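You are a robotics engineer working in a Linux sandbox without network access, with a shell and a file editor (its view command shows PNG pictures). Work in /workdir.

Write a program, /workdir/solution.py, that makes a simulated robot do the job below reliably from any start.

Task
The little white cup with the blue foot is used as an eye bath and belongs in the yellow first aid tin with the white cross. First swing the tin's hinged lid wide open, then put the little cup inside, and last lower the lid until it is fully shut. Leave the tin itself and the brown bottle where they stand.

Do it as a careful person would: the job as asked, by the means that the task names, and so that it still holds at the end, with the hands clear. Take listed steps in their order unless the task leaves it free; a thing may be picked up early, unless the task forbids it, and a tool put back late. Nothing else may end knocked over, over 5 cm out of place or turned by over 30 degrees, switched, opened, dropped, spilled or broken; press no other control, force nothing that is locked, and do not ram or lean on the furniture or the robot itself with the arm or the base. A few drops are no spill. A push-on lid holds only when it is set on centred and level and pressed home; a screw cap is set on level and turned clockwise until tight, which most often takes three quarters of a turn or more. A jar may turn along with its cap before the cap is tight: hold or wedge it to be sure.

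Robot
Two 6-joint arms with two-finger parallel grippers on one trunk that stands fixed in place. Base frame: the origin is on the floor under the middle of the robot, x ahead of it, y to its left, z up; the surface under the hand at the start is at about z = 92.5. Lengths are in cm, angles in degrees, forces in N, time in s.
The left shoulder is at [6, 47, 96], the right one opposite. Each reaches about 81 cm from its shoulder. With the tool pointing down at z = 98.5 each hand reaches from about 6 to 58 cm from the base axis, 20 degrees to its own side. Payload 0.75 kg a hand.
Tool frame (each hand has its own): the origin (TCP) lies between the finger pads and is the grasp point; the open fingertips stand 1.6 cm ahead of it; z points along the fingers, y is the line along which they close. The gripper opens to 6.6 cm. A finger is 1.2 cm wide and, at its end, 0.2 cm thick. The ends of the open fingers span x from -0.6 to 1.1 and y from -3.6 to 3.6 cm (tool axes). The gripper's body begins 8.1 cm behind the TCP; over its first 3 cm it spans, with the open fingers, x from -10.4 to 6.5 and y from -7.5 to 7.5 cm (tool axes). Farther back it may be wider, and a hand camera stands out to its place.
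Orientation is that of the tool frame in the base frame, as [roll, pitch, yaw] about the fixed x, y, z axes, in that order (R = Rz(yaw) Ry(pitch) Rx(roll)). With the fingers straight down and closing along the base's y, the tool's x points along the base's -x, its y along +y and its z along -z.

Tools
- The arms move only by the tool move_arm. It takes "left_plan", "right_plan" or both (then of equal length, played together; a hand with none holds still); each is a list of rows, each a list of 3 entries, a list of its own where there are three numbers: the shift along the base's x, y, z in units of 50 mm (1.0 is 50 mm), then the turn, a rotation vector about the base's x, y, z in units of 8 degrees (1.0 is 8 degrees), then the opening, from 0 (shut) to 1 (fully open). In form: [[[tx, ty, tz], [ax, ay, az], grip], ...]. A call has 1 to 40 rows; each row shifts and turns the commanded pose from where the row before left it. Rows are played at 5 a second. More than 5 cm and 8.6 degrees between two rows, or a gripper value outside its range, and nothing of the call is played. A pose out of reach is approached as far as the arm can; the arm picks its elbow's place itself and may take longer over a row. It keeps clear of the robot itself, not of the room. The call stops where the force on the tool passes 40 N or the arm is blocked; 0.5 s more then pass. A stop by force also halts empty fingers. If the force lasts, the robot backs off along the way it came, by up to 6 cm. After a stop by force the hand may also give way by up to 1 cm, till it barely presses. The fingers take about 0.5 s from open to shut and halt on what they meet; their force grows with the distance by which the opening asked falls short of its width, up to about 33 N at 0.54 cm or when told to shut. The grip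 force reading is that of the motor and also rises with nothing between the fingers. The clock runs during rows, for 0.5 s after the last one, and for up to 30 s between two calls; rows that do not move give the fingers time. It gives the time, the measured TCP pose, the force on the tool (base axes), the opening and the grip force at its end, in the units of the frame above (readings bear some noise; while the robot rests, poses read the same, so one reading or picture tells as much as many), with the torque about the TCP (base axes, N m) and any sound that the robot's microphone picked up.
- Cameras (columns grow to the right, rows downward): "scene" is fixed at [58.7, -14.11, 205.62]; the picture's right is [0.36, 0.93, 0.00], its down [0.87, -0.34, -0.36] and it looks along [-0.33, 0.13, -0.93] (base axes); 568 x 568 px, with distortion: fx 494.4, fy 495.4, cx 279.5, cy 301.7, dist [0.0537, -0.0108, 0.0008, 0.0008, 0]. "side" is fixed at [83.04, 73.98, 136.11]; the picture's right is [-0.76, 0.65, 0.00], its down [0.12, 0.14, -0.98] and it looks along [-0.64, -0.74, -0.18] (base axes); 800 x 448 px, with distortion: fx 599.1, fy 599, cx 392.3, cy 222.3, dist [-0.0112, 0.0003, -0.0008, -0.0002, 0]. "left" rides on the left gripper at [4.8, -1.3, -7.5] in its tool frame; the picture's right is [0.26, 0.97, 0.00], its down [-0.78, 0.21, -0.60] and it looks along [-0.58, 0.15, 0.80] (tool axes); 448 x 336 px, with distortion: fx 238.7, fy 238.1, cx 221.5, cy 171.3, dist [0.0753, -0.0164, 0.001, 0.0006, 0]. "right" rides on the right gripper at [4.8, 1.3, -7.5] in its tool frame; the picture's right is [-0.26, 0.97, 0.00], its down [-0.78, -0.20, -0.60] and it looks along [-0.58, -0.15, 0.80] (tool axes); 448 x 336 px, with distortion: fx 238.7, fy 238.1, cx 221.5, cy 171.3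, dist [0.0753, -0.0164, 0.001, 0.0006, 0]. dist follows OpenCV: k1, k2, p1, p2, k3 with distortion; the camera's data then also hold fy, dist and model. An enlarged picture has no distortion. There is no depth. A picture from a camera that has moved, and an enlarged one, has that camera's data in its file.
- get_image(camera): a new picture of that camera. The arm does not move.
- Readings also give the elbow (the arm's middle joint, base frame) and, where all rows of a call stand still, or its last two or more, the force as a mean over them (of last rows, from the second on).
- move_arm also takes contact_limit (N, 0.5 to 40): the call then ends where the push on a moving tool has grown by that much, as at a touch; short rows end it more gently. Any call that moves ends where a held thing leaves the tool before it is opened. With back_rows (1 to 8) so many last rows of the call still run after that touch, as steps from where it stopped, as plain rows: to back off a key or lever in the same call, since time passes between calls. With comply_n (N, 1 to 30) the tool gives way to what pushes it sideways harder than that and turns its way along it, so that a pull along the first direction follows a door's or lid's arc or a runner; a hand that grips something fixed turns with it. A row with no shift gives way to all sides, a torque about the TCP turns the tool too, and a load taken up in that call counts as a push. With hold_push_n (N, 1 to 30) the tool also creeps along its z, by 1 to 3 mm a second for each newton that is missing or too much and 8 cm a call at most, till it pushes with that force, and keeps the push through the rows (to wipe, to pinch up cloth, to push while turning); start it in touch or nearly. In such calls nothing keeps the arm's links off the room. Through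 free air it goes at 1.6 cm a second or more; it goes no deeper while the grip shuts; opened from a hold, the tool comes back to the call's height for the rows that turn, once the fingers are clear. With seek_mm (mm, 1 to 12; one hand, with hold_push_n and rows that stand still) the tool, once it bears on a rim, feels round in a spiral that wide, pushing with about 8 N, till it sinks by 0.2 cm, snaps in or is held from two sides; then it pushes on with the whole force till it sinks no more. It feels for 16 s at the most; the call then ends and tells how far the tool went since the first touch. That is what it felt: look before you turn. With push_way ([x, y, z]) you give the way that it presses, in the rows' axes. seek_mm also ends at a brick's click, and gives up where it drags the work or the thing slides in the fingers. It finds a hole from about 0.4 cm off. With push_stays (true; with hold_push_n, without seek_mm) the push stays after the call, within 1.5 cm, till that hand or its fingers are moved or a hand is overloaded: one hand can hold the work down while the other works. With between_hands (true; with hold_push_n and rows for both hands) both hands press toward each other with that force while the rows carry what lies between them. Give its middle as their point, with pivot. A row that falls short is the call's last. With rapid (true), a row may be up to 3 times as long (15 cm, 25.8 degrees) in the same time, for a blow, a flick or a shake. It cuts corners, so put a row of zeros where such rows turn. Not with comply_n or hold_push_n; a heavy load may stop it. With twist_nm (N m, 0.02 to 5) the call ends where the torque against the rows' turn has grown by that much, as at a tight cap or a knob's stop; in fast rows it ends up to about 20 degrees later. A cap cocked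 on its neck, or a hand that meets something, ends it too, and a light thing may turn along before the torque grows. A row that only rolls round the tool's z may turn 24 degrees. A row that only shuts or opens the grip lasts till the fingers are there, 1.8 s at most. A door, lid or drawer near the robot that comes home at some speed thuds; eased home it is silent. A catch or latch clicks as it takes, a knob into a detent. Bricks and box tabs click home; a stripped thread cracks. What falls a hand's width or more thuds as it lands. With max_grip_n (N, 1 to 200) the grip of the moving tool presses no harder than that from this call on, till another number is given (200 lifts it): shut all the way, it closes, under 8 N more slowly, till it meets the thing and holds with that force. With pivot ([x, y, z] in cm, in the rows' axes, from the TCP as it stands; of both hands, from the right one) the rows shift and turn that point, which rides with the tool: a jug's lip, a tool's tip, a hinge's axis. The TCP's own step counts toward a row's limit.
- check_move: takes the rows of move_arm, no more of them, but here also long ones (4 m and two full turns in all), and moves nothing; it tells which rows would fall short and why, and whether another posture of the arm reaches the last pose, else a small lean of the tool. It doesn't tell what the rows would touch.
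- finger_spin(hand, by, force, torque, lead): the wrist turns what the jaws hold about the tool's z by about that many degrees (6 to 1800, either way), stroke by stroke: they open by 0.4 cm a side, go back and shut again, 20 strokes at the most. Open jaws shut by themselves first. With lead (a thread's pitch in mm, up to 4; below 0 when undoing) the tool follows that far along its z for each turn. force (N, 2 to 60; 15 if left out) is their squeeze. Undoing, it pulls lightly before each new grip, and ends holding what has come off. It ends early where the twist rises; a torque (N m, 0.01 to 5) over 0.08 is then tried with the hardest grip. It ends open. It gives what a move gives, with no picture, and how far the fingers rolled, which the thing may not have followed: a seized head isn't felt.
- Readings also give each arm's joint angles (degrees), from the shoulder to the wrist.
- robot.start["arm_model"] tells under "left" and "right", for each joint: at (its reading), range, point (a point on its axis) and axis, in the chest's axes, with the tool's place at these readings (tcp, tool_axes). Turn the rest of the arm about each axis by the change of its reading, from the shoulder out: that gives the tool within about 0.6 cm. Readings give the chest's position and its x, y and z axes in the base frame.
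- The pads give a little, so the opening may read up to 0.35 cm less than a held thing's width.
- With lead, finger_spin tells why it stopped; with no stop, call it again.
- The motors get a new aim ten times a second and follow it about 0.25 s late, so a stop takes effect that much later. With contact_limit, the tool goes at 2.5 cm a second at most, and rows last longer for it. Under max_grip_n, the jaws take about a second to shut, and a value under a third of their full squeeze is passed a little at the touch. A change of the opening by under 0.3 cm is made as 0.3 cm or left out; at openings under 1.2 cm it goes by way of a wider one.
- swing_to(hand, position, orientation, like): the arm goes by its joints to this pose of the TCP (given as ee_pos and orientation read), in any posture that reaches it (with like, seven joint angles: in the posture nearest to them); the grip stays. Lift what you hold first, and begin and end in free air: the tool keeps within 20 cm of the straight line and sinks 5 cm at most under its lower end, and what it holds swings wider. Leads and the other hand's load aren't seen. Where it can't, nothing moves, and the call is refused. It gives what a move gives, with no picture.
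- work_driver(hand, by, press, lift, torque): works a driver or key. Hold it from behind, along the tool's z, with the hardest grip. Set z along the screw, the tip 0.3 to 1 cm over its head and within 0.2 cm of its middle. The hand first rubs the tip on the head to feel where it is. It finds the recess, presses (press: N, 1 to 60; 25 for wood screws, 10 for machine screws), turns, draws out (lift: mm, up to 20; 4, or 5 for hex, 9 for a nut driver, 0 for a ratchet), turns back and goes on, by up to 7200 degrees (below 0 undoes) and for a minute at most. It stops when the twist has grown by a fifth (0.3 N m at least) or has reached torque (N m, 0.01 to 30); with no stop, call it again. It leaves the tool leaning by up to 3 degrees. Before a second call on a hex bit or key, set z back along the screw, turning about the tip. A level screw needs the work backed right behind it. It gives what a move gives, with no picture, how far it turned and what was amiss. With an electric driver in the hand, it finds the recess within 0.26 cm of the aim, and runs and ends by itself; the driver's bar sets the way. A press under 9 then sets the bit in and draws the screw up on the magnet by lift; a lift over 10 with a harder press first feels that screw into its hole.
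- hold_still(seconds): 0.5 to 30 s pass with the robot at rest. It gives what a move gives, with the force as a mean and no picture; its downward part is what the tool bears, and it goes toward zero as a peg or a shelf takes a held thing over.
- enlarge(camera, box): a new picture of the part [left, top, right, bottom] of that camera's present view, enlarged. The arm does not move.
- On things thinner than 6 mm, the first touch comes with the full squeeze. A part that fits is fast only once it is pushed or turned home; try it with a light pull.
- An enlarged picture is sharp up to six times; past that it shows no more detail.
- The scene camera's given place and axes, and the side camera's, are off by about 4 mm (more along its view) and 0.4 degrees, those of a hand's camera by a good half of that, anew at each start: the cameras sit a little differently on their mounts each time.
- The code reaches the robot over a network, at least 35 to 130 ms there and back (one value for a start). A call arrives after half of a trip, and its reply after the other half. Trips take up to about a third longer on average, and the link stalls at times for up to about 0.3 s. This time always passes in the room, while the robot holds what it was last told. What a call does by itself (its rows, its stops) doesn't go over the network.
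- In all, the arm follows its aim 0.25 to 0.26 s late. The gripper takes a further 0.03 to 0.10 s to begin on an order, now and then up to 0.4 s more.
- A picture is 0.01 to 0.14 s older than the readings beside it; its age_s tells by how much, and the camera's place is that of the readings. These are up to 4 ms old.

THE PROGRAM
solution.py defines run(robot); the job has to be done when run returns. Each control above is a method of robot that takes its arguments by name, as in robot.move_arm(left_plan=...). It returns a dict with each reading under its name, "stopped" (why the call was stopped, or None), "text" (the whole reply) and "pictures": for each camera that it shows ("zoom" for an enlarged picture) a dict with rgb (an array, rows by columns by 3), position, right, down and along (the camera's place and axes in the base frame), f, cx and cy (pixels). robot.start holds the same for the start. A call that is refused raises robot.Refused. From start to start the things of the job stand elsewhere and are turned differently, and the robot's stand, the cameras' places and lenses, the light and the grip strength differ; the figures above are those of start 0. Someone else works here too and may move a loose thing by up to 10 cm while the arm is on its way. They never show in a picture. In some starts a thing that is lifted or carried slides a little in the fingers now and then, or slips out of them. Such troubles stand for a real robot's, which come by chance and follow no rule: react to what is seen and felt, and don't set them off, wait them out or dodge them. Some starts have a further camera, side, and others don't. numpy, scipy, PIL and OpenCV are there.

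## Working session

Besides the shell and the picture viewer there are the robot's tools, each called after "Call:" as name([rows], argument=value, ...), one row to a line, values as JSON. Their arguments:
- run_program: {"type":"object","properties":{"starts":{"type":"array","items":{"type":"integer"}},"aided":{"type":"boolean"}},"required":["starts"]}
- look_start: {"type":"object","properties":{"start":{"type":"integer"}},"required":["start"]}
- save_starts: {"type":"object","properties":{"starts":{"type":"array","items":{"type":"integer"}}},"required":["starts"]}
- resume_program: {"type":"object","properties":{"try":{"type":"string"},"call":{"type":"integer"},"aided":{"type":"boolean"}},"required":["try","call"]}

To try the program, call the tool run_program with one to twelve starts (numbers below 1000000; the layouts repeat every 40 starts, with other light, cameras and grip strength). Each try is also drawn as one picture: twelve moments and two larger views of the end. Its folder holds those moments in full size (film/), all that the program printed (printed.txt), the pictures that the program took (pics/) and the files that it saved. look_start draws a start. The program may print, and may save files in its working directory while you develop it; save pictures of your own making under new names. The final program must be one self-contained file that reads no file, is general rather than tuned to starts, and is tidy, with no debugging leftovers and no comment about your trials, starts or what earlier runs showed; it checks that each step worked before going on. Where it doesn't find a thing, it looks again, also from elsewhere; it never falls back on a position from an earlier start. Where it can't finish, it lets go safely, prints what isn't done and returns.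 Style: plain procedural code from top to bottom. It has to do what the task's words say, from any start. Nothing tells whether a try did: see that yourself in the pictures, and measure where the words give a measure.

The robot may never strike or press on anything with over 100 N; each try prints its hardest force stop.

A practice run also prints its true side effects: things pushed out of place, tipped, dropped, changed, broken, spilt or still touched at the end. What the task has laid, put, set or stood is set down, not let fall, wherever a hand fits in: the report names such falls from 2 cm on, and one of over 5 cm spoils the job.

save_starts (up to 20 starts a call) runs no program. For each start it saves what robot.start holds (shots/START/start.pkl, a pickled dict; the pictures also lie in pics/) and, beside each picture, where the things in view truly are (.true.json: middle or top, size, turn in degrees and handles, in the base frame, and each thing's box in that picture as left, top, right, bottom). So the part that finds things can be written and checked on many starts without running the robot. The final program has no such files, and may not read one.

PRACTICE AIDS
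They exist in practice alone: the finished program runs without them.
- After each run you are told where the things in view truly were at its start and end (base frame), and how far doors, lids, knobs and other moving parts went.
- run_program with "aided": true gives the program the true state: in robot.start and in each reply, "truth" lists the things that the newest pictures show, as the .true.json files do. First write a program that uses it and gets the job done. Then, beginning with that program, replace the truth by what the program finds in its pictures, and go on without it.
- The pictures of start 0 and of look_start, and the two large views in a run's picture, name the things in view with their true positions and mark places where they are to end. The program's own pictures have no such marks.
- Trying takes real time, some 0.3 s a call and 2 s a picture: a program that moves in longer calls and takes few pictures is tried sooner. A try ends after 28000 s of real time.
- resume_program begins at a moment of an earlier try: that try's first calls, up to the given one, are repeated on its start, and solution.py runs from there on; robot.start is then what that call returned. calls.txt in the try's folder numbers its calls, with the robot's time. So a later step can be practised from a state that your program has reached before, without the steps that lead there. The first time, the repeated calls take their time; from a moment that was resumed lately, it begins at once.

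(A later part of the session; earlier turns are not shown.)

```bash
cd /workdir && cat parts/e_plan.py parts/f_move.py
```

```text
# ---------------------------------------------------------------- choosing poses and paths

def upright_distance(balls, aside, height):
    """The least distance of balls from an upright thing, given their centres' distance beside it and its height."""
    above = balls[..., 2] - COUNTER - height
    distances = np.hypot(np.maximum(aside, 0), np.maximum(above, 0)) + np.minimum(np.maximum(aside, above), 0)
    return (distances - balls[..., 3]).min(axis=-1)


def clearance(room, balls, lid):
    """The least distance of a body of balls from the counter and the things on it, and from its cluttered back."""
    distances = [(balls[..., 2] - balls[..., 3]).min(axis=-1) - COUNTER]
    if room["tin"] is not None:
        local = into_tin(room["tin"], balls[..., :3])
        beside = box_distance(local[..., :2], BODY[:, :2])
        # A body is either outside the tin or reaches in through its mouth; it can't be on both sides of the thin wall.
        distances += [np.maximum(upright_distance(balls, beside, BODY[1, 2]),
                                 upright_distance(balls, np.maximum(-beside - WALL, beside - 4), BODY[1, 2])),
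                      (box_distance(swung(local, -np.asarray(lid)[..., None]), LID) - balls[..., 3]).min(axis=-1)]
    for name, radius, height in (("bottle", BOTTLE_RADIUS + 0.5, BOTTLE_HEIGHT), ("cup", CUP_RADIUS + 1, CUP_HEIGHT)):
        if room[name] is not None:
            distances.append(upright_distance(balls, length(balls[..., :2] - room[name][:2]) - radius, height))
    aside = sample(room["clutter"], (balls[..., :2] - MAP_CORNER)[..., ::-1], 20.0)
    return np.min(distances, axis=0), upright_distance(balls, aside, APPLIANCE_HEIGHT)


def tightness(margin, wanted):
    """No cost for the wanted margin or more, and a steeply rising one for less."""
    return np.maximum(wanted / np.maximum(margin, 0.1) - 1, 0) + 20 * np.maximum(0.1 - margin, 0)


def pose_risks(room, hand, places, axes, lid, tips, tip_room, arm_room=3.0):
    """For poses of the TCP, a cost for the nearness of the arm's limits and of things to the arm and its tips."""
    arm, arm_back = clearance(room, arm_balls(hand, places, axes), lid)
    tip, tip_back = clearance(room, placed(tips, places, axes), lid)
    return (tightness(joints_for(hand, places + room["shift"], axes)[1], room["slack"]) + tightness(arm, max(tip_room, arm_room))
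            + tightness(tip, tip_room) + 0.5 * np.maximum(3.0 - np.minimum(arm_back, tip_back), 0))


def path_risks(room, hand, places, axes, lid, tips, *wanted):
    """The worst risk along each of many short paths; very high for those that the arm can't follow.

    A path costs more for each time that the hand has failed while it was turned about the same way.
    """
    axes = np.broadcast_to(axes, places.shape + (3,))
    joints, slack = joints_for(hand, places + room["shift"], axes)
    able = (slack.min(axis=1) > 0.1) & (np.abs(np.diff(joints, axis=1)).max(axis=(1, 2), initial=0) < 70)
    risks = 1000 - slack.min(axis=1)
    if able.any():
        risks[able] = pose_risks(room, hand, places[able], axes[able], lid, tips, *wanted).max(axis=1)
    for failed_hand, failed_axes in room["failures"]:
        risks += (failed_hand == hand) * (np.sum(axes[:, 0] * failed_axes, axis=(1, 2)) > 2.85)
    return risks


def search(cost, bounds):
    """The least cost within bounds and the numbers that give it; cost takes many rows of numbers at once.

    The best of many random guesses are improved by random steps, and fewer of them are kept in each round.
    """
    random, (low, high), size = np.random.default_rng(0), np.transpose(bounds), len(bounds)
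    best = random.uniform(low, high, (300 * size, size))
    costs = cost(best)
    for kept in np.geomspace(9 * size, 3, 4 * size).astype(int):
        order, shape = np.argsort(costs)[:kept], (36 * size // kept, kept, size)
        steps = random.normal(size=shape) * 10 ** random.uniform(-2.2, -0.5, shape) * (random.random(shape) < 0.6)
        tried = np.clip(best[order] + steps * (high - low), low, high)
        costs = np.vstack([costs[order], cost(tried.reshape(-1, size)).reshape(-1, kept)])
        best, costs = np.vstack([best[None, order], tried])[costs.argmin(axis=0), np.arange(kept)], costs.min(axis=0)
    return costs.min(), best[costs.argmin()]


def cheapest(options, what):
    """The rest of the option with the least cost, which comes first in each."""
    cost, *rest = min(options, key=lambda option: option[0])
    DBG.append(cost)
    if cost > TOO_RISKY:
        raise Unfinished("no arm can safely reach " + what)
    return rest


def plan_travel(room, hand, start, goal, tips):
    """Poses from one set of joint angles to another, raised on the way as far as the things in between need."""
    paths = []
    for early, shoulder, elbow, level in grid((0, 0.15, 0.33), (0, -5, -10, -17, -26), (-10, 0, 10, 20), (0, 1)):
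        detour = np.array([0, shoulder, elbow, 0, -level * (shoulder + elbow), 0])
        first, second = (np.clip(start + share * (goal - start) + detour, JOINT_LOW + 4, JOINT_HIGH - 4)
                         for share in (early, 1 - early))
        paths.append(np.vstack([between(start, first, 8), between(first, second, 24), between(second, goal, 8)]))
    places, axes = tool_pose(hand, np.array(paths))
    risks = pose_risks(room, hand, places, axes, room["lid"], tips, FREE_ROOM + 1)
    best = np.argmin(risks.max(axis=1) + 3 * risks.mean(axis=1) + 0.02 * length(np.diff(places, axis=1)).sum(axis=1))
    if risks[best].max() > max(TOO_RISKY, risks[best, 0] + 1, risks[best, -1] + 1):
        raise Unfinished(f"there is no free way for the {hand} arm")
    return list(zip(places[best], axes[best]))


def view_costs(camera, places, axes, points):
    """The share of the points that a hand camera would miss from each pose."""
    if points is None:
        return 0.0
    mount, along = camera
    toward = (points - places[:, None]) @ axes - mount
    aside = np.degrees(np.arccos(np.clip(toward @ along / length(toward), -1, 1)))
    return np.mean(np.clip((aside - 30) / 15, 0, 1) + aside / 300, axis=-1)


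def plan_staging(room, hand, camera, place, axes, tips, points):
    """A place in free air with a view of the points, joined by a clear straight way to a pose close to the work."""
    def cost(offsets):
        way = place + offsets[:, None] * np.linspace(0.1, 1.0, 7)[:, None]
        return (2 * pose_risks(room, hand, way, axes, room["lid"], tips, 1.5).mean(axis=1)
                + 2 * pose_risks(room, hand, way[:, -1], axes, room["lid"], tips, FREE_ROOM)
                + 3 * view_costs(camera, way[:, -1], axes, points) + 0.08 * length(offsets))
    return place + search(cost, [(-16, 16), (-16, 16), (-5, 16)])[1]


def plan_look(room, cameras, point, directions, distance):
    """A hand and its pose for a look at a point from about one of these directions."""
    directions = np.array(directions) / length(directions)[:, None]
    axes = aim(*grid(np.arange(-120, 121, 15), np.arange(0, 91, 15), np.arange(-180, 180, 45)).T)
    options = []
    for hand, (mount, along) in cameras.items():
        places = point - axes @ (mount + distance * along)
        costs = (path_risks(room, hand, places[:, None], axes[:, None], room["lid"], finger_balls(FULL_GAP), FREE_ROOM + 1)
                 + 10 * (1 + (axes @ along @ directions.T).min(axis=1)))
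        options.append((costs.min(), hand, places[costs.argmin()], axes[costs.argmin()]))
    return cheapest(options, "a place to look from")


def lifting_path(room, side, numbers):
    """Places, axes and lid angles that take the lower fingertip up the wall, under the lip, round the hinge and away.

    Once the lid has a start, the tip lets go of it to reach farther in, since sliding on it would drag the tin.
    The numbers are the place along the lip and the hand's slant to the wall, its pitch and its lean.
    """
    tin, lid, wall = room["tin"], room["lid"], BODY[1, 0] - room["depth"]
    across, slant, pitch, lean = np.moveaxis(numbers, -1, 0)[..., None]
    axes = aim(tin[2] + 180 + slant, pitch, lean - 90 * side)
    toward_wall = -np.sign(axes[..., 0] @ turn("z", tin[2])[:, :1])
    tip = FINGERTIP + [0, side * FULL_GAP / 2, 0] + toward_wall * [np.ptp(FINGER[0, 1:3]) / 2, 0, 0]
    climb = swung([[wall + 2.0, 0, 12.0], [wall + 1.5, 0, 10.5], [wall + 0.7, 0, 11.5], [wall, 0, 13.2]], lid)
    angles = lid + (WIDE_OPEN - lid) * np.r_[0.0, 0.07, 0.14, 0.26, 0.2, 0.2, np.linspace(0.3, 1, 7)]
    radii = np.r_[wall - HINGE[0] - np.array([0.0, 0.1, 0.2, 0.3, 0.3]), [LIFTING_RADIUS] * 8]
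    arc = swung(HINGE + radii[:, None] * [1, 0, 0], angles)
    points = np.vstack([climb, arc, arc[-1] + [2.5, 0.0, 0.0]]) + across[..., None] * [0, 1, 0]
    back = np.r_[3.0, 1.0, np.zeros(len(climb) + len(arc) - 2), 3.0]
    places = from_tin(tin, points) - apply(axes, tip) - back[:, None] * axes[..., 2]
    return places, np.broadcast_to(axes, places.shape + (3,)), np.maximum.accumulate(np.r_[[lid] * len(climb), angles, lid])


def plan_opening(room, cameras):
    """The hand and its path for lifting the lid."""
    options, some = [], [0, 1, 3, 6, 9, 11, 13, 15, -2, -1]
    for hand, side in itertools.product(HANDS, (1, -1)):
        def cost(numbers):
            places, axes, lids = lifting_path(room, side, numbers)
            across, slant, pitch, lean = numbers.T
            camera_out = into_tin(room["tin"], places[:, 3] + axes[:, 3] @ cameras[hand][0])[:, 0] - BODY[1, 0]
            return (path_risks(room, hand, places[:, some], axes[:, some], lids[some], finger_balls(FULL_GAP, side), 0.7)
                    + (slant / 70) ** 4 + ((pitch - 8) / 18) ** 2 + (lean / 30) ** 2 + (across / 11) ** 6
                    + 0.5 * np.maximum(6 - camera_out, 0))
        least, numbers = search(cost, [(-11.2, 11.2), (-100, 100), (-5, 35), (-25, 25)])
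        options.append((least, hand, *lifting_path(room, side, numbers)))
        DBG.append((hand, side, least, numbers))
    return cheapest(options, "the lip of the lid")


def shutting_path(room, numbers, steps):
    """Places, axes and lid angles that bring the shut fingers behind the lid, lower it and rise again.

    The numbers are the place along the lid, the hand's heading, pitch and roll, and its pitch at the end.
    """
    across, heading, pitch, roll, last_pitch = np.moveaxis(numbers, -1, 0)[..., None]
    done = np.r_[0.0, 0.0, np.linspace(0, 1, steps), 1.0]
    lids = room["lid"] * (1 - done)
    axes = aim(heading, pitch + done * (last_pitch - pitch), roll)
    points = np.tile([HINGE[0] + 9.0, 0.0, LID[1, 2] + 0.3], (len(done), 1))
    points[[0, 1, -1]] += [[1.5, 0.0, 2.0], [0.0, 0.0, 1.6], [0.0, 0.0, 2.0]]
    back = np.r_[4.0, np.zeros(steps + 1), 2.0]
    tips = from_tin(room["tin"], swung(points + across[..., None] * [0, 1, 0], lids))
    return tips - axes @ FINGERTIP - back[:, None] * axes[..., 2], axes, lids


def plan_shutting(room, cameras):
    """The hand and its path for lowering the lid."""
    options = []
    for hand in HANDS:
        def cost(numbers):
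            across, _, pitch, _, last_pitch = numbers.T
            places, axes, lids = shutting_path(room, numbers, 5)
            return (path_risks(room, hand, places, axes, lids, finger_balls(0.0, 1, -1), 0.8)
                    + 3 * view_costs(cameras[hand], places[:, 0] - 4 * axes[:, 0, :, 2] + 4 * UP, axes[:, 0], tin_corners(room))
                    + 0.5 * (across / 9) ** 4 + 0.5 * (1 - last_pitch / 90) ** 2 + 0.5 * ((last_pitch - pitch) / 45) ** 2)
        least, numbers = search(cost, [(-10, 10), (-135, 135), (0, 90), (0, 360), (30, 90)])
        options.append((least, hand, *shutting_path(room, numbers, 11)))
        DBG.append((hand, least, numbers))
    return cheapest(options, "the back of the lid")


def picking_path(cup, grips, spins):
    """Places and axes that come to a cup and rise with it, for grips (poses of the TCP in the cup's frame)."""
    foot, frame = cup_frame(cup)
    frames = frame @ turn("z", spins)
    grasp, axes = foot + apply(frames, grips[0]), frames @ grips[1]
    return np.stack([grasp - 7.5 * axes[..., 2], grasp - 3.5 * axes[..., 2], grasp, grasp + 5 * UP], axis=-2), axes


def grip_costs(grips):
    """Steep grips hold better than flat ones, and wide ones better than narrow ones."""
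    return 1.5 * (1 + grips[1][..., 2, 2]) + 0.4 / grips[2]


def one_grip(grips, index):
    return grips[0][index], grips[1][index], grips[2]


def as_table(grip):
    return grip[0][None, None], grip[1][None, None], grip[2]


def picking_gap(grip):
    return min(grip[2] + PICKING_PLAY, FULL_GAP)


def picking_costs(room, hand, cup, grips):
    """For each grip the least cost of picking the cup up, and the turn about the cup's axis that gives it."""
    spins = np.arange(0, 360, 10)
    places, axes = picking_path(cup, [part[:, :, None] for part in grips[:2]], spins)
    risks = path_risks(dict(room, cup=None), hand, places.reshape(-1, 4, 3), axes.reshape(-1, 1, 3, 3), room["lid"],
                       finger_balls(picking_gap(grips)), 1.2).reshape(places.shape[:3])
    return risks.min(axis=-1) + grip_costs(grips), spins[risks.argmin(axis=-1)]


def lowering_path(seat, numbers):
    """The cup's foot and axes on its way down to a seat (the same two at rest there).

    The numbers are its turn about its axis, its nod and lean, the gap left under it, and the further nod and the
    offset that it has at the start.
    """
    spin, nod, lean, gap, first_nod, x, y = np.moveaxis(numbers, -1, 0)[..., None]
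    heights = np.array([8.5, 6.0, 3.6, 1.4, 0.0])
    ahead = (heights / heights[0]) ** 1.5
    frames = seat[1][..., None, :, :] @ turn("z", spin) @ turn("y", nod + ahead * first_nod) @ turn("x", lean)
    rise = heights + gap + FOOT_RADIUS * np.radians(np.hypot(nod, lean))
    return seat[0][..., None, :] + np.stack([ahead * x, ahead * y, rise], axis=-1), frames


def hand_path(feet, frames, grip):
    return feet + apply(frames, grip[0][..., None, :]), frames @ grip[1][..., None, :, :]


def plan_lowering(room, hand, grips, costs, seats, spins=(-270, 270)):
    """The least cost of setting the cup on one of the seats (foot, axes, cost), with the grip's index, the seat and the path."""
    room = dict(room, cup=None)
    feet, frames, seat_costs = (np.array(part) for part in zip(*seats))

    def cost(numbers):
        index, seat = tuple(numbers[:, :2].astype(int).T), numbers[:, 2].astype(int)
        _, nod, lean, gap, first_nod, x, y = numbers[:, 3:].T
        path = lowering_path((feet[seat], frames[seat]), numbers[:, 3:])
        risks = path_risks(room, hand, *hand_path(*path, one_grip(grips, index)), room["lid"],
                           finger_balls(grips[2] + LEAVING_PLAY), 1.5, 2.2)
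        return (risks + tightness(clearance(room, placed(CUP_BALLS, *path), room["lid"])[0].min(axis=1), 1.8) + costs[index]
                + seat_costs[seat] + (nod / 8) ** 2 + (lean / 5) ** 2 + (gap / 0.6) ** 2
                + (first_nod / 25) ** 2 + (x * x + y * y) / 15)

    least, numbers = search(cost, [(0, count - 0.01) for count in (*costs.shape, len(seats))]
                            + [spins, (-14, 14), (-9, 9), (0.1, 1.0), (-25, 25), (-4, 4), (-4, 4)])
    seat = seats[int(numbers[2])]
    DBG.append((hand, least, numbers))
    return least, tuple(numbers[:2].astype(int)), seat, lowering_path(seat, numbers[3:])


def tin_seats(room):
    """The floor of the tin is taken by bandage rolls, so the cup is stood on one of them."""
    return [(top, np.eye(3), 0.0) for top in from_tin(room["tin"], ROLL_TOPS)]


def counter_seats(room, hand, onward_hand, onward_grip):
    """Free spots from which the cup can be taken on; a lying cup may first be turned with its mouth to the arm."""
    seats = []
    for spot in room["free spots"]:
        cost = picking_costs(room, onward_hand, np.r_[spot, 0, 0], as_table(onward_grip))[0].item()
        seats.append((*cup_frame(np.r_[spot, 0, 0]), cost))
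        if room["cup"][3]:
            heading = np.degrees(np.arctan2(*(SHOULDER[hand][:2] - spot)[::-1]))
            seats.append((*cup_frame(np.r_[spot, heading, LYING]), cost + 2 * RELAY_COST))
    return sorted(seats, key=lambda seat: seat[2])


def best_carrying(room, ways, seats):
    """Of the ways (hand, grips, their costs) to hold the cup, the best for the seats: its cost, hand, grip and seat."""
    best = (np.inf,)
    for hand, grips, costs in sorted(ways, key=lambda way: way[2].min()):
        if costs.min() < best[0]:
            cost, index, seat, _ = plan_lowering(room, hand, grips, costs, seats(hand))
            best = min(best, (cost, hand, one_grip(grips, index), seat), key=lambda option: option[0])
    return best


def plan_carrying(room):
    """The hand, its grip and turn for picking the cup up, and the seats to take it to.

    Where no hand does well both at the cup and in the tin, the cup is first taken to a better spot on the counter.
    """
    ways = [(hand, grips, picking_costs(room, hand, room["cup"], grips)[0]) for hand in HANDS for grips in GRIPS]
    direct, hand, grip, _ = best_carrying(room, ways, lambda _: tin_seats(room))
    options = [(direct, hand, grip, tin_seats(room))]
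    if direct > RELAY_COST and len(room["free spots"]):
        onward, *second, _ = best_carrying(room, [(hand, grips, grip_costs(grips)) for hand, grips, _ in ways], lambda _: tin_seats(room))
        if direct > onward + RELAY_COST:
            cost, hand, grip, seat = best_carrying(room, ways, lambda hand: counter_seats(room, hand, *second))
            options.append((cost + onward + RELAY_COST, hand, grip, [seat]))
            DBG.append(("relay", onward, second, cost, direct))
    hand, grip, seats = cheapest(options, "the cup and the tin")
    return hand, grip, picking_costs(room, hand, room["cup"], as_table(grip))[1].item(), seats


# ---------------------------------------------------------------- moving

def holds_cup(rig, hand):
    return rig["held"] is not None and rig["held"]["hand"] == hand


def command(rig, hand, poses, rest=0):
    """Lead the tool through poses, counted from where it is read, so that each call also takes up the arm's sag."""
    place, axes = pose_of(rig["reading"], hand)
    grip, rows = rig["gaps"][hand] / FULL_GAP, []
    for next_place, next_axes in poses:
        shift, spin = next_place - place, turn_between(axes, next_axes)
        count = int(max(length(shift) / 3.5, length(spin) / 7.5)) + 1
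        rows += [[(shift / count / 5).tolist(), (spin / count / 8).tolist(), grip]] * count
        place, axes = next_place, next_axes
    rows += [[[0.0] * 3, [0.0] * 3, grip]] * rest
    for first in range(0, len(rows), 40):
        rig["reading"] = rig["robot"].move_arm(**{hand + "_plan": rows[first:first + 40]})
        if holds_cup(rig, hand) and rig["reading"][hand + "_gripper_width"] < 0.25 * rig["held"]["grip"][2]:
            rig["held"] = None
            raise Unfinished("the cup slipped out of the fingers")
        if rig["reading"]["stopped"]:
            raise Unfinished(f"the {hand} arm was stopped ({rig['reading']['stopped']})")


def set_gap(rig, hand, gap):
    rig["gaps"][hand] = min(gap, FULL_GAP)
    command(rig, hand, [], rest=4)
    return rig["reading"][hand + "_gripper_width"]


def off_by(rig, hand, place, axes):
    """How far the tool is read from a pose, with five degrees counted as a centimetre."""
    now_place, now_axes = pose_of(rig["reading"], hand)
    return np.hypot(length(place - now_place), length(turn_between(now_axes, axes)) / 5)


def settle(rig, hand, place, axes, tolerance):
    """Go to a pose and correct toward the tolerance, without building up a hard push on what may be in the way."""
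    pushed = 0.0
    for _ in range(6):
        command(rig, hand, [(place, axes)])
        off = off_by(rig, hand, place, axes)
        pushed += off
        if off < tolerance or pushed > 3.0:
            break
    if off > 2.5:
        raise Unfinished(f"the {hand} arm doesn't get where it should")


def true_pose(rig, hand):
    """The working hand's pose after allowing for its error: a turn about its wrist, and a shift."""
    place, axes = pose_of(rig["reading"], hand)
    true_axes = turn_by(rig["error"][:3]) @ axes
    return place - rig["error"][3:] + WRIST_TO_TCP * (true_axes - axes)[:, 2], true_axes


def reading_for(rig, hand, place, axes):
    """The reading at which the hand truly has this pose; at full stretch it is leaned a little toward the shoulder."""
    read_axes = turn_by(-rig["error"][:3]) @ axes
    place = place + rig["error"][3:] + WRIST_TO_TCP * (read_axes - axes)[:, 2]
    for _ in range(12):
        wrist = place - WRIST_TO_TCP * read_axes[:, 2] - SHOULDER[hand]
        if length(wrist) > LONGEST_REACH - 0.1:
            about = np.cross(read_axes[:, 2], wrist)
            read_axes = turn_by(0.5 * about / length(about)) @ read_axes
    return place, read_axes


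def creep(rig, hand, places, axes, step, tolerance):
    """Go through true poses in short straight steps, catching up at each of them."""
    place, now_axes = true_pose(rig, hand)
    for next_place, next_axes in zip(places, np.broadcast_to(axes, (len(places), 3, 3))):
        shift, spin = next_place - place, turn_between(now_axes, next_axes)
        count = int(max(length(shift), length(spin) / 5) / step) + 1
        for share in np.arange(1, count + 1) / count:
            settle(rig, hand, *reading_for(rig, hand, place + share * shift, turn_by(share * spin) @ now_axes), tolerance)
        place, now_axes = next_place, next_axes


def touch_down(rig, hand):
    """Lower the hand in small steps until it has borne on something for five of them, then ease the push."""
    heights = []
    while len(heights) < 6 or (heights[-6] - heights[-1] > 0.3 and len(heights) < 30):
        place, axes = pose_of(rig["reading"], hand)
        command(rig, hand, [(place - drop * UP, axes) for drop in (0.06, 0.12, 0.18, 0.24)])
        heights.append(pose_of(rig["reading"], hand)[0][2])
    DBG.append(("heights", np.array(heights)))
    place, axes = pose_of(rig["reading"], hand)
    command(rig, hand, [(place + 0.8 * UP, axes)])


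def cup_in_hand(grip):
    """The cup's foot and axes in the tool frame, for a grip (the TCP's pose in the cup's frame)."""
    return -grip[0] @ grip[1], grip[1].T


def tips_of(rig, hand):
    """Balls that cover a hand's fingers and what they hold."""
    fingers = finger_balls(rig["reading"][hand + "_gripper_width"])
    if not holds_cup(rig, hand):
        return fingers
    return np.vstack([fingers, placed(np.vstack([CUP_BALLS, [0.0, 0.0, 1.0, FOOT_RADIUS]]), *cup_in_hand(rig["held"]["grip"]))])


def travel(rig, room, hand, place, axes):
    """Go to a pose in free air on a way that keeps clear of everything. The hand's error is unknown after that."""
    rig["error"], rig["sighting"] = np.zeros(6), None
    for _ in range(3):
        start, goal = (joints_for(hand, *pose)[0] for pose in (pose_of(rig["reading"], hand), (place, axes)))
        poses = plan_travel(room, hand, start, goal, tips_of(rig, hand))
        way = np.cumsum([0] + [length(b[0] - a[0]) / 2 + length(turn_between(a[1], b[1])) / 5 for a, b in zip(poses, poses[1:])])
        command(rig, hand, [poses[k] for k in np.flatnonzero(np.diff(way // 1)) + 1] + [(place, axes)], rest=1)
        if off_by(rig, hand, place, axes) < 4:
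            return settle(rig, hand, place, axes, 0.7)
    raise Unfinished(f"the {hand} arm doesn't get where it should")


def park(rig, room, hands=HANDS):
    """Take hands back to where they began, out of the cameras' way, and open them if they are empty."""
    for hand in hands:
        place, axes = pose_of(rig["robot"].start, hand)
        if off_by(rig, hand, place, axes) > 3:
            travel(rig, room, hand, place, axes)
        if not holds_cup(rig, hand) and rig["gaps"][hand] < FULL_GAP:
            set_gap(rig, hand, FULL_GAP)


def go(rig, room, hand, place, axes):
    """Bring one hand to a pose in free air, with the other one out of its way."""
    park(rig, room, [other for other in HANDS if other != hand])
    travel(rig, room, hand, place, axes)


def come_near(rig, room, hand, place, axes, points):
    """Bring a hand to free air near a pose at the work, with these points in its camera's view."""
    go(rig, room, hand, plan_staging(room, hand, rig["cameras"][hand], place, axes, tips_of(rig, hand), points), axes)
    rig["at work"] = hand


def withdraw(rig, room):
    """Draw the hand that is at the work straight back into free air."""
    hand = rig["at work"]
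    if hand is not None:
        place, axes = true_pose(rig, hand)
        creep(rig, hand, [plan_staging(room, hand, rig["cameras"][hand], place, axes, tips_of(rig, hand), None)], axes, 2.5, 1.2)
        rig["at work"] = None
```

```bash
cd /workdir && cat parts/g_look.py parts/h_job.py; cat dev_tail.py
```

```text
# ---------------------------------------------------------------- looking

def camera_mount(start, hand):
    """A hand camera's place in the tool frame, and its line of sight past the fingers."""
    place, axes = pose_of(start, hand)
    picture = start["pictures"][hand]
    sight = np.array(picture["along"]) - 0.15 * np.array(picture["down"])
    return (picture["position"] - place) @ axes, sight @ axes / length(sight)


def in_tool_frame(view, place, axes):
    return dict(view, place=(view["place"] - place) @ axes, axes=view["axes"] @ axes)


def mount_error(start, hand):
    """How far off (tool frame) a hand camera sees its own open fingertips."""
    view = in_tool_frame(make_view(start["pictures"][hand]), *pose_of(start, hand))
    hidden = np.maximum(view["hidden"], silhouette(view, [finger_shape(side, FULL_GAP, (-1.8, -4.5, -7.0)) for side in (1, -1)], 6))
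    offset, share, _, _ = fit_outlines(
        view, lambda n: [([finger_shape(side, FULL_GAP, (1.6, -2.3)) + n for side in (1, -1)], -view["light"], hidden)],
        np.zeros(3), [0.3] * 3, (16, 12, 8, 5, 3, 3))
    return offset if share > 0.5 else np.zeros(3)


def sight_grip(rig, hand, view):
    """Find how the cup sits in the fingers by now, and mark what it hides. It counts as shifted only on good grounds."""
    own = in_tool_frame(view, *pose_of(rig["reading"], hand))
    place, axes, width = rig["held"]["grip"]
    pads = place + axes @ FINGERTIP / 2

    def grip_of(numbers):
        spin = turn("y", numbers[0]) @ turn("x", numbers[1])
        return spin @ (place - pads) + pads + numbers[2:], spin @ axes, width

    def model(numbers):
        return cup_layers(own, cup_parts(*cup_in_hand(grip_of(numbers))))

    guesses = np.array([[0, 0], [12, 0], [-12, 0], [0, 7], [0, -7], [25, 0], [-25, 0]])
    fits = [fit_outlines(own, model, np.zeros(5), [0.5, 0.5, 0.03, 0.03, 0.03], (3,))]
    fits += [fit_outlines(own, model, np.r_[guess, 0, 0, 0], [5, 3, 0.6, 0.3, 0.6], (24, 16, 10, 6, 3, 3)) for guess in guesses]
    weights = np.r_[1.15, np.where(guesses.any(axis=1), 0.85, 1.0)]
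    numbers, share, count, _ = fits[np.argmax(weights * [fit[1] * fit[2] ** 0.5 for fit in fits])]
    SHOW(own, model, numbers, share, count, _, "grip")
    if share > 0.6:
        rig["held"]["grip"] = grip_of(numbers)
    view["hidden"] = np.maximum(view["hidden"], silhouette(own, cup_parts(*cup_in_hand(rig["held"]["grip"])), 6))


def look(rig, camera):
    """A camera's view, with what the robot hides in it."""
    view = make_view(rig["robot"].get_image(camera=camera)["pictures"][camera])
    if camera in HANDS:
        view["place"] -= pose_of(rig["reading"], camera)[1] @ rig["mount errors"][camera]
        view["doubt"] = 4.0
    hide_robot(view, rig["reading"], camera)
    if holds_cup(rig, camera):
        sight_grip(rig, camera, view)
    return view


def look_closer(rig, view, parts):
    """An enlarged view of these parts from the scene camera, or its whole view if they are out of it."""
    spots = pixels(view, np.vstack(parts))[0]
    size = np.array(view["light"].shape[::-1])
    low, high = np.clip([spots.min(axis=0) - 40, spots.max(axis=0) + 40], 0, size).astype(int).tolist()
    if min(high[0] - low[0], high[1] - low[1]) < 40:
        return view
    view = make_view(rig["robot"].enlarge(camera="scene", box=low + high)["pictures"]["zoom"])
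    hide_robot(view, rig["reading"])
    return view


def look_from(rig, room, point, directions, distance):
    """Bring a hand camera to look at a point from about one of these directions; gives the hand."""
    hand, place, axes = plan_look(room, rig["cameras"], point, directions, distance)
    go(rig, room, hand, place, axes)
    return hand


def wrist_of(rig, hand):
    place, axes = pose_of(rig["reading"], hand)
    return place - WRIST_TO_TCP * axes[:, 2]


def put_right(rig, hand, view):
    """A hand camera's view from where that camera truly is."""
    error, wrist = rig["error"], wrist_of(rig, hand)
    spin = turn_by(error[:3])
    return dict(view, place=wrist + spin @ (view["place"] - wrist) - error[3:], axes=view["axes"] @ spin.T)


def error_doubt(rig, hand):
    """The covariance of the working hand's error; it grows with the way that the hand has gone since the last sighting."""
    if rig["sighting"] is None:
        return ERROR_DOUBT
    covariance, pose = rig["sighting"]
    way = off_by(rig, hand, *pose)
    return 1.5 * covariance + np.diag(np.repeat([0.15 + 0.06 * way, 0.05 + 0.02 * way], 3) ** 2)


def note_error(rig, hand, numbers, covariance):
    rig["error"], rig["sighting"] = numbers[:6], (covariance[:6, :6], pose_of(rig["reading"], hand))


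def sight_tin(rig, room, hand, view, lids=None):
    """Fit the tin in a hand camera's view to learn the hand's error against it, and the lid's angle from these guesses.

    With no error known yet, the fit is begun from several turns of the hand. Tells whether the tin was seen.
    """
    tin, wrist = room["tin"], wrist_of(rig, hand)
    camera = into_tin(tin, view["place"])

    def model(numbers):
        parts = as_read(tin_parts(tin, numbers[6]), numbers, wrist)
        hidden = view["hidden"]
        if room["bottle"] is not None and length(room["bottle"] - view["place"][:2]) < length(camera[:2]) + 5:
            hidden = np.maximum(hidden, silhouette(view, as_read(bottle_parts(room["bottle"]), numbers, wrist), 8))
        layers = [(parts, view["yellow"], hidden)]
        if room["front known"] and camera[0] > BODY[1, 0] + 2:
            layers.append((as_read([from_tin(tin, bar) for bar in CROSS_SHAPE], numbers, wrist), -view["yellow"], hidden))
        if room["lid"] > OPEN_ENOUGH and not room["cup inside"]:
            beyond = 1 - silhouette(view, as_read([from_tin(tin, MOUTH_SHAPE)], numbers, wrist))
            layers.append((as_read([from_tin(tin, roll) for roll in ROLL_SHAPE], numbers, wrist), view["pale"],
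                           np.max([hidden, beyond, silhouette(view, parts[1:2])], axis=0)))
        return layers

    guesses, spans = [rig["error"]], (28, 18, 12, 8, 5, 3, 3)
    if rig["sighting"] is None:
        guesses, spans = np.c_[np.vstack([np.zeros(3), 4.5 * np.eye(3), -4.5 * np.eye(3)]), np.zeros((7, 3))], (40, *spans)
    doubt = block_diag(error_doubt(rig, hand), (5.0 if lids else 1.0 if room["lid"] else 0.01) ** 2)
    fits = [fit_outlines(view, model, np.r_[guess, lid], doubt, spans) for guess in guesses for lid in lids or [room["lid"]]]
    numbers, share, count, covariance = max(fits, key=lambda fit: fit[1] * fit[2])
    SHOW(view, model, numbers, share, count, covariance, "tin")
    if share < 0.45 or count < (30 if rig["sighting"] is None else 20):
        return False
    note_error(rig, hand, numbers, covariance)
    if lids:
        room["lid"] = float(numbers[6]) if numbers[6] > SHUT_ENOUGH else 0.0
    return True


def check_tin(rig, room, hand, lids=None):
    """Take a hand camera's view, which has to show the tin; gives that view put right."""
    view = look(rig, hand)
    if not sight_tin(rig, room, hand, view, lids):
        raise Unfinished("the hand camera doesn't show the tin where it was seen")
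    return put_right(rig, hand, view)


def check_cup(rig, room, hand):
    """Fit the cup in a hand camera's view to learn the hand's error against it. The cup has to be where it was seen."""
    view, cup, wrist = look(rig, hand), room["cup"], wrist_of(rig, hand)
    guess = rig["error"]
    if rig["sighting"] is None:
        seen = find_cup(view, spots_near(cup, 5.0))
        if seen is None:
            room["not the cup"].append(cup)
            raise Unfinished("the cup isn't where it was seen")
        guess = np.r_[np.zeros(3), seen[:2] - cup[:2], 0.0]

    def model(numbers):
        return cup_layers(view, as_read(cup_parts(*cup_frame(cup)), numbers, wrist))

    error, share, count, covariance = fit_outlines(view, model, guess, error_doubt(rig, hand), (24, 16, 10, 6, 3, 3))
    SHOW(view, model, error, share, count, covariance, "cup")
    if share < 0.5 or count < 15:
        raise Unfinished("the cup isn't as it was seen")
    note_error(rig, hand, error, covariance)


def lookouts(rig, room, scene):
    """The scene camera's view, then views of one part of the counter after another from a hand camera high above it."""
    yield scene
    for x, y in ((46, -25), (46, 25), (50, 0), (50, -45), (50, 45)):
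        hand = look_from(rig, room, np.array([x, y, COUNTER]), [[-0.3, 0, 1]], 42)
        view = look(rig, hand)
        yield put_right(rig, hand, view) if room["tin"] is not None and sight_tin(rig, room, hand, view) else view


def look_for(rig, room, scene, finder):
    """What a finder makes of the first view in which it finds anything, or None."""
    return next((found for found in map(finder, lookouts(rig, room, scene)) if found is not None), None)


def survey_tin(rig, room, scene):
    """Find the tin; gives the lid's angle as seen from above."""
    lids = (0, 25, 50, 75, WIDE_OPEN) if room["lid touched"] else (0,)
    found = look_for(rig, room, scene, lambda view: find_tin(view, room["tin"], lids))
    if found is None:
        raise Unfinished("the tin is nowhere to be seen")
    room["tin"] = found[:3]
    return found[3]


def survey_front(rig, room, scene):
    """The lid's lip is over the cross: find which long side has it, by a hand camera if need be."""
    tin = room["tin"]
    side = cross_side(look_closer(rig, scene, tin_parts(tin, 0)), tin, room["bottle"])
    for slant in (0, 35, -35):
        if not side:
            outward = turn("z", tin[2] + slant)[:, 0]
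            hand = look_from(rig, room, from_tin(tin, [0, 0, 9]), [outward + 0.8 * UP, 0.8 * UP - outward], 32)
            side = cross_side(check_tin(rig, room, hand), tin, room["bottle"])
    if not side:
        raise Unfinished("the cross on the tin is nowhere to be seen")
    room["tin"], room["front known"] = tin + [0, 0, 90 - 90 * side], True


def survey_lid(rig, room, seen):
    """Settle the lid's angle. Seen from above, only a lid that stands up is sure; else a hand camera looks from lower down."""
    if min(seen, room["lid"]) > 65:
        room["lid"] = seen
    else:
        directions = turn("z", room["tin"][2] + np.arange(-90, 91, 15))[..., 0] + 0.3 * UP
        hand = look_from(rig, room, from_tin(room["tin"], [0, 0, 13]), directions, 30)
        check_tin(rig, room, hand, sorted({0.0, 12.0, seen, room["lid"]}))


def survey_cup(rig, room, scene):
    """Find the cup on the counter or, once it has been carried, in the open tin."""
    tin, spots = room["tin"], counter_spots(0.6)
    spots = spots[box_distance(into_tin(tin, spots + UP), BODY) > 1.5]
    for place in room["not the cup"]:
        spots = spots[length(spots[:, :2] - place[:2]) > 1.5]
    room["cup"] = find_cup(scene, spots)
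    if room["cup"] is not None:
        closer = find_cup(look_closer(rig, scene, cup_parts(*cup_frame(room["cup"]))), spots_near(room["cup"], 2.0))
        room["cup"] = room["cup"] if closer is None else closer
    if room["cup carried"]:
        room["cup inside"] = shows_cup_inside(look_closer(rig, scene, tin_parts(tin, room["lid"])), tin, room["lid"])
        if not room["cup inside"] and room["cup"] is None:
            hand = look_from(rig, room, from_tin(tin, ROLL_TOPS[1]), [UP + 0.2 * turn("z", tin[2])[:, 0]], 32)
            room["cup inside"] = shows_cup_inside(check_tin(rig, room, hand), tin, room["lid"])
    if room["cup inside"]:
        room["cup"] = None
    elif room["cup"] is None:
        room["cup"] = look_for(rig, room, scene, lambda view: find_cup(view, spots))
        # Let go in the tin and seen nowhere else, it can only lie in the shade beside the rolls.
        room["cup inside"] = room["cup"] is None and room["let go in tin"]
        if room["cup"] is None and not room["cup inside"]:
            room["not the cup"] = []
            raise Unfinished("the cup is nowhere to be seen")


def survey(rig, room):
    """With both hands out of the way, see where everything is and how far the job has got."""
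    park(rig, room)
    scene = look(rig, "scene")
    lid = survey_tin(rig, room, scene)
    bottle = find_bottle(scene) if room["front known"] else look_for(rig, room, scene, find_bottle)
    room["bottle"] = room["bottle"] if bottle is None else bottle
    things = tin_parts(room["tin"], lid) + ([] if room["bottle"] is None else bottle_parts(room["bottle"]))
    cup = find_cup(scene, counter_spots(0.6))
    room["clutter"], room["free spots"] = counter_maps(scene, things + ([] if cup is None else cup_parts(*cup_frame(cup))))
    if not room["front known"]:
        survey_front(rig, room, scene)
    if room["lid touched"]:
        survey_lid(rig, room, lid)
    if not room["cup inside"]:
        survey_cup(rig, room, scene)


# ---------------------------------------------------------------- the job

def open_lid(rig, room):
    """Hook the lower fingertip under the lid's lip and take it round the hinge, till the lid is seen to stand wide open."""
    hand, places, axes, lids = plan_opening(room, rig["cameras"])
    come_near(rig, room, hand, places[0], axes[0], tin_corners(room))
    check_tin(rig, room, hand)
    nearly_shut = room["lid"] < 15
    for stretch, step, tolerance in ((slice(0, 2), 2.5, 0.6), (slice(2, 3), 0.5, 0.25)):
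        creep(rig, hand, places[stretch], axes[stretch], step, tolerance)
        if not sight_tin(rig, room, hand, look(rig, hand)) and nearly_shut:
            raise Unfinished("the hand camera has lost the tin")
    room["lid touched"] = True
    creep(rig, hand, places[3:7], axes[3:7], 0.5, 0.2)
    room["lid"] = lids[6]
    if nearly_shut:
        check_tin(rig, room, hand, [lids[0], lids[6]])
        if room["lid"] < lids[6] - 8:
            room["depth"] = min(room["depth"] + 0.25, 0.75)
            raise Unfinished("the fingertip missed the lid's lip")
    for place, tool_axes, room["lid"] in zip(places[7:-1], axes[7:-1], lids[7:-1]):
        creep(rig, hand, [place], tool_axes, 1.2, 0.5)
    seen = find_tin(look(rig, "scene"), room["tin"], (80, WIDE_OPEN))
    if seen is not None and 2 < WIDE_OPEN - seen[3] < 15:
        rig["error"] = rig["error"] - np.r_[np.zeros(3), np.radians(WIDE_OPEN - seen[3]) * LIFTING_RADIUS * turn("z", seen[2])[:, 0]]
        creep(rig, hand, places[-2:-1], axes[-2:-1], 0.6, 0.3)
    creep(rig, hand, places[-1:], axes[-1:], 2.0, 0.8)
    withdraw(rig, room)


def pick_cup(rig, room):
    """Take the cup and lift it."""
    hand, grip, spin, seats = plan_carrying(room)
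    places, axes = picking_path(room["cup"], grip, spin)
    come_near(rig, room, hand, places[0], axes, np.vstack(cup_parts(*cup_frame(room["cup"])))[::12])
    check_cup(rig, room, hand)
    if picking_gap(grip) < FULL_GAP:
        set_gap(rig, hand, picking_gap(grip))
    for stretch, step, tolerance in ((slice(0, 2), 2.0, 0.3), (slice(2, 3), 0.8, 0.25)):
        creep(rig, hand, places[stretch], axes, step, tolerance)
        check_cup(rig, room, hand)
    creep(rig, hand, places[2:3], axes, 1.0, 0.2)
    if not 0.3 * grip[2] < set_gap(rig, hand, 0.0) < grip[2] + 1.2:
        set_gap(rig, hand, picking_gap(grip))
        raise Unfinished("the fingers missed the cup")
    rig["held"], room["cup"], room["cup carried"] = {"hand": hand, "grip": grip, "seats": seats}, None, True
    creep(rig, hand, places[3:], axes, 2.5, 1.0)
    look(rig, hand)
    withdraw(rig, room)


def plan_setting_down(rig, room, seats, *spins):
    """The best of the seats for the cup as it sits in the fingers, and its path down to it."""
    cost, _, seat, path = plan_lowering(room, rig["held"]["hand"], as_table(rig["held"]["grip"]), np.zeros((1, 1)), seats, *spins)
    if cost > TOO_RISKY:
        raise Unfinished("the cup can't be set down safely")
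    return seat, path


def set_cup_down(rig, room, seats):
    """Lower the cup onto the best of the seats, looking again on the way, let go and leave as the hand came."""
    hand = rig["held"]["hand"]
    seat, path = plan_setting_down(rig, room, seats)
    in_tin = seat[0][2] > COUNTER + 5
    places, axes = hand_path(*path, rig["held"]["grip"])
    come_near(rig, room, hand, places[0], axes[0], tin_corners(room) if in_tin else None)
    if in_tin:
        check_tin(rig, room, hand)
        creep(rig, hand, places[:1] + UP, axes[:1], 2.0, 0.5)
        check_tin(rig, room, hand)
        # With the hand's error known, less of the arm's reach has to be kept in reserve.
        spin = np.degrees(np.arctan2(path[1][-1, 1, 0], path[1][-1, 0, 0]))
        _, path = plan_setting_down(rig, dict(room, shift=rig["error"][3:], slack=1.2), [seat], (spin - 12, spin + 12))
    planned = rig["held"]["grip"]
    for k in range(4):
        places, axes = hand_path(*path, rig["held"]["grip"])
        creep(rig, hand, places[k:k + 1], axes[k], 1.5, 0.2 if k == 3 else 0.4)
        if k > 1:
            view = look(rig, hand)
            if length(rig["held"]["grip"][0] - planned[0]) > 1.0 or length(turn_between(rig["held"]["grip"][1], planned[1])) > 10:
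                raise Unfinished("the cup has shifted in the fingers")
            if in_tin:
                sight_tin(rig, room, hand, view)
    places, axes = hand_path(*path, rig["held"]["grip"])
    if in_tin:
        creep(rig, hand, places[3:], axes[3:], 0.6, 0.15)
    else:
        touch_down(rig, hand)
        room["cup"], room["cup carried"] = np.r_[seat[0][:2], 0, 0], False
    rig["held"], room["let go in tin"] = None, in_tin
    set_gap(rig, hand, rig["reading"][hand + "_gripper_width"] + (LEAVING_PLAY if in_tin else PICKING_PLAY))
    creep(rig, hand, places[3:0:-1], axes[3:0:-1], 1.0, 0.4)
    withdraw(rig, room)


def spots_to_stand(room, cost):
    return [(*cup_frame(np.r_[spot, 0, 0]), cost) for spot in room["free spots"]]


def carry_cup(rig, room):
    """Take the cup to where it is meant to go. The more often that fails, the sooner it is stood on the counter for a new grip."""
    if rig["held"] is None:
        pick_cup(rig, room)
        set_cup_down(rig, room, rig["held"]["seats"])
    else:
        set_cup_down(rig, room, rig["held"]["seats"] + spots_to_stand(room, 10.0 - 4 * len(room["failures"])))


def shut_lid(rig, room):
    """Push the lid round its hinge with the shut fingers, ease it home and press it lightly."""
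    hand, places, axes, lids = plan_shutting(room, rig["cameras"])
    come_near(rig, room, hand, places[0], axes[0], tin_corners(room))
    check_tin(rig, room, hand)
    set_gap(rig, hand, 0.0)
    creep(rig, hand, places[:1], axes[:1], 2.5, 0.6)
    sight_tin(rig, room, hand, look(rig, hand))
    for k in range(1, len(lids) - 1):
        if k == 1 or lids[k] > 9:
            room["lid"] = lids[k]
            creep(rig, hand, places[k:k + 1], axes[k], 1.5, 0.5)
    touch_down(rig, hand)
    room["lid"] = 0.0
    creep(rig, hand, places[-1:], axes[-1:], 2.5, 1.0)
    withdraw(rig, room)


def steps_left(rig, room):
    """The steps that are still to do, in their order."""
    steps = [(open_lid, "opening the lid"), (carry_cup, "putting the cup into the tin"), (shut_lid, "shutting the lid")]
    if room["cup inside"]:
        return steps[2:] if room["lid"] > SHUT_ENOUGH else []
    return steps[1:] if room["lid"] > OPEN_ENOUGH or rig["held"] else steps


def attempt(action, rig, room):
    """Run an action, and tell whether it got through."""
    try:
        action(rig, room)
    except (Unfinished, rig["robot"].Refused) as trouble:
        print("Trouble:", trouble)
        return False
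    return True


def let_go(rig, room):
    """Stand a cup that is still in the hand on the counter."""
    if rig["held"] and len(room["free spots"]):
        set_cup_down(rig, room, spots_to_stand(room, 0.0))


def run(robot):
    start = robot.start
    rig = {"robot": robot, "reading": start, "gaps": dict.fromkeys(HANDS, FULL_GAP), "held": None,
           "at work": None, "error": np.zeros(6), "sighting": None,
           "cameras": {hand: camera_mount(start, hand) for hand in HANDS},
           "mount errors": {hand: mount_error(start, hand) for hand in HANDS}}
    room = {"tin": None, "front known": False, "lid": 0.0, "lid touched": False, "depth": 0.0, "bottle": None,
            "cup": None, "cup carried": False, "let go in tin": False, "cup inside": False, "not the cup": [],
            "clutter": BACK_OF_COUNTER - MAP_CORNER[0] - np.indices(MAP_SIZE, np.float32)[0], "free spots": [],
            "shift": np.zeros(3), "slack": 2.3, "failures": []}
    steps = steps_left(rig, room)
    for _ in range(MOST_ROUNDS):
        if rig["held"] or attempt(survey, rig, room):
            steps = steps_left(rig, room)
            if not steps:
                break
            if attempt(steps[0][0], rig, room):
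                room["failures"] = []
            elif rig["at work"]:
                room["failures"].append((rig["at work"], true_pose(rig, rig["at work"])[1]))
        attempt(withdraw, rig, room)
    for action in (let_go, withdraw, park):
        attempt(action, rig, room)
    print("Not done: " + ", ".join(name for _, name in steps) if steps else "The cup is in the tin and the lid is shut.")


# ======================= development logging (not in the final program)
import builtins, functools, pickle, traceback, time as _time
np.set_printoptions(suppress=True, precision=2, linewidth=200)
_LINES, _BRIEF = [], []
def print(*a):
    text = " ".join(map(str, a)); _LINES.append(text)
    if text.startswith(("Trouble", "Not done", "The cup", "Traceback", "PUT", "END")): _BRIEF.append(text[-600:] if text[0:2] == "Tr" else text)
class _Dbg(list):
    def append(self, x):
        list.append(self, x)
        if isinstance(x, tuple) and x[0] in ("inside", "heights"): print("   ", *x)
DBG = _Dbg()
LOG = {"n": 0, "truth": {}, "moves": [], "fits": [], "calls": 0, "last": None, "all": []}
_make_view = make_view
def make_view(picture):
    view = _make_view(picture); view["pic"] = picture
    return view
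def SHOW(view, model, numbers, share, count, cov, name):
    if numbers is None: return
    pic = view["pic"]; rgb = pic["rgb"]
    if pic.get("dist") is not None:
        rgb = cv2.undistort(rgb, np.array([[pic["f"], 0, pic["cx"]], [0, pic["fy"], pic["cy"]], [0, 0, 1]]), np.array(pic["dist"]))
    im = np.ascontiguousarray(rgb[:, :, ::-1]); per = []
    for parts, m, h in model(numbers):
        a, b, t, n = outline(view, parts); c = pixels(view, np.vstack(parts))[0]; sp = c[a] * (1 - t) + c[b] * t
        o, pk, vis = edge_offsets(m, h, sp, n, 4)
        per.append(f"{np.sum(vis & (abs(o) < 1.5) & (pk > .095))}/{vis.sum()}")
        for p, oo, k, v in zip(sp, o, pk, vis):
            if np.abs(p).max() < 2000:
                col = (128, 128, 128) if not v else (0, 255, 0) if abs(oo) < 1.5 and k > .095 else (255, 0, 255)
                cv2.circle(im, tuple((p * 8).astype(int).tolist()), 8, col, -1, cv2.LINE_AA, 3)
    LOG["n"] += 1
    cv2.imwrite(f"fit{LOG['n']:02d}_{name}.jpg", im)
    print(f"  FIT {LOG['n']} {name} {np.asarray(numbers)} share {share:.2f} {' '.join(per)} sd {np.sqrt(np.diag(cov)).round(1)} #{LOG['calls']}")
class _Robot:
    def __init__(self, robot): self.r = robot; self.start = robot.start; self.Refused = robot.Refused; LOG["last"] = {k: v for k, v in robot.start.items() if k not in ("pictures", "truth")}
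    def __getattr__(self, name):
        def call(**kw):
            LOG["calls"] += 1
            out = getattr(self.r, name)(**kw)
            LOG["all"] = out.get("truth") or []
            for t in LOG["all"]:
                key = t["name"]
                if "lid" in key: val, tol = (t["now"],), [20 if 16 < t["now"] < 85 else 1.5]
                elif key == "egg cup": val, tol = (*t["centre"], t.get("tilt") or 0), [2.5, 2.5, 2.5, 8]
                elif key in ("first aid tin", "medicine bottle"): val, tol = (*t["centre"], t.get("tilt") or 0, t["yaw"] if "tin" in key else 0), [.25, .25, .15, .9, 1.5]
                else: continue
                old = LOG["truth"].get(key)
                if old is None or (np.abs(np.subtract(old, val)) > (tol if name == "move_arm" and "creep" in _STACK else 0.05)).any():
                    if not (key == "egg cup" and name != "move_arm" and "set_cup_down" in _STACK): print("    TRUE", key, val, f"#{LOG['calls']}")
                    LOG["truth"][key] = val
            if name == "move_arm":
                LOG["last"] = {k: v for k, v in out.items() if k not in ("pictures", "truth")}
                LOG["moves"].append((kw, dict(LOG["last"], truth=out.get("truth"), call=LOG["calls"])))
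                extra = [l for l in out["text"].split("\n") if l and not l.startswith(("time", "left_", "right_", "chest", "left joints allow", "right joints allow", "stops so far"))]
                if extra or out["stopped"]: print("    NOTE", out["time"], out["stopped"], " / ".join(extra)[:300], f"#{LOG['calls']}")
                LOG["time"] = out.get("time")
            if name in ("get_image", "enlarge"):
                LOG["fits"].append(dict({k: v for k, v in out.items() if k != "text"}, reading=LOG["last"], call=LOG["calls"], state=LOG.get("state", lambda: None)()))
            return out
        return call
def _on_roll():
    cup = [t for t in LOG["all"] if t["name"] == "egg cup"]; rolls = [t for t in LOG["all"] if t["name"] == "bandage roll"]
    if not cup: return "?"
    c = np.array(cup[0]["centre"]); text = f"cup z {c[2]} tilt {cup[0].get('tilt')}"
    if rolls:
        r = min(rolls, key=lambda t: length(c[:2] - t["centre"][:2])); text += f" off {c[:2] - r['centre'][:2]} roll tilts {[t.get('tilt') for t in rolls]}"
    return text
_STACK = []
def _trace(name):
    f = globals()[name]
    def g(*a, **k):
        n0 = len(LOG["moves"]); d0 = len(DBG); t0 = _time.process_time(); _STACK.append(name)
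        if name in _TOP: LOG["state"] = lambda: pickle.loads(pickle.dumps(({k: v for k, v in a[0].items() if k not in ("robot", "reading")}, {k: v for k, v in a[1].items() if k != "clutter"}, list(_STACK))))
        before = _on_roll() if name == "set_gap" else ""
        try: out = f(*a, **k)
        except Unfinished as e:
            print(f"{name} RAISED {e} t={LOG.get('time')} #{LOG['calls']}", DBG[d0:] if name.startswith("plan") else ""); raise
        finally: _STACK.pop()
        txt = ""
        if name in ("plan_opening", "plan_shutting"): txt = f"cost {DBG[-1]:.1f} {min(DBG[d0:-1], key=lambda d: d[-2])}"
        if name == "plan_look": txt = f"cost {DBG[-1]:.1f} {out[0]} {out[1]} {_hpr(out[2])}"
        if name == "plan_carrying":
            z = out[1][1][:, 2]; LOG["grip"] = f"{out[0]} w{out[1][2]} p{np.degrees(np.arctan2(-z[2], z[0])):.0f} s{np.degrees(np.arcsin(-out[1][1][2, 1])):.0f}"
            txt = f"cost {DBG[-1]:.1f} {LOG['grip']} spin {out[2]} seats {len(out[3])} {out[3][0][0]}"
        if name == "plan_lowering":
            if "plan_carrying" in _STACK: return out
            txt = f"cost {out[0]:.1f} {DBG[-1][2][2:]} foot {out[3][0][-1]}"; LOG["put"] = out[0]
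        if name == "plan_setting_down": return out
        if name == "plan_staging": txt = f"offset {out - a[3]} room {clearance(a[0], np.vstack([placed(a[5], out, a[4]), arm_balls(a[1], out, a[4])]), a[0]['lid'])[0]:.1f}"
        if name == "creep":
            ax = np.broadcast_to(a[3], (len(a[2]), 3, 3))[-1]; off = off_by(a[0], a[1], *reading_for(a[0], a[1], a[2][-1], ax))
            txt = f"off {off:.2f} at {a[2][-1]} {_hpr(ax)}"
            if len(a[2]) == 1 and a[4] < 1.6 and a[5] in (0.4, 0.5) and off < 0.5: return out
        if name == "travel": txt = f"{a[2]} off {off_by(a[0], a[2], a[3], a[4]):.2f} at {a[3]} {_hpr(a[4])}"
        if name == "set_gap":
            txt = f"{out}"
            if "set_cup_down" in _STACK: print(f"PUT {LOG.get('grip')} c{LOG['put']:.1f} {before} -> {_on_roll()}")
        if name == "survey": r = a[1]; txt = f"tin {r['tin']} lid {r['lid']:.1f} cup {r['cup']} inside {r['cup inside']} bottle {r['bottle']} spots {len(r['free spots'])}"
        print(f"{'' if name in _TOP else ' '}{name} t={LOG.get('time')} #{LOG['calls']} +{len(LOG['moves']) - n0} cpu {_time.process_time() - t0:.0f} {txt}")
        return out
    globals()[name] = g
def _hpr(A):
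    z = A[:, 2]; h = np.degrees(np.arctan2(z[1], z[0])); p = np.degrees(np.arcsin(np.clip(-z[2], -1, 1)))
    M = aim(h, p, 0).T @ A
    return f"hpr({h:.0f},{p:.0f},{np.degrees(np.arctan2(M[1, 0], M[0, 0])):.0f})"
_TOP = "survey open_lid pick_cup set_cup_down shut_lid".split()
for _n in list(globals()):
    if _n in _TOP + "creep travel set_gap".split() or _n.startswith("plan_") and _n != "plan_travel": _trace(_n)
_run = run
def run(robot):
    try: _run(_Robot(robot))
    except Exception: print(traceback.format_exc())
    print(f"END t={LOG.get('time')} calls {LOG['calls']} cpu {_time.process_time():.0f}")
    open("log.txt", "w").write("\n".join(_LINES) + "\n"); builtins.print("\n".join(_BRIEF[-12:]))
    pickle.dump({k: LOG[k] for k in ("moves", "fits")}, open("log.pkl", "wb"))
```

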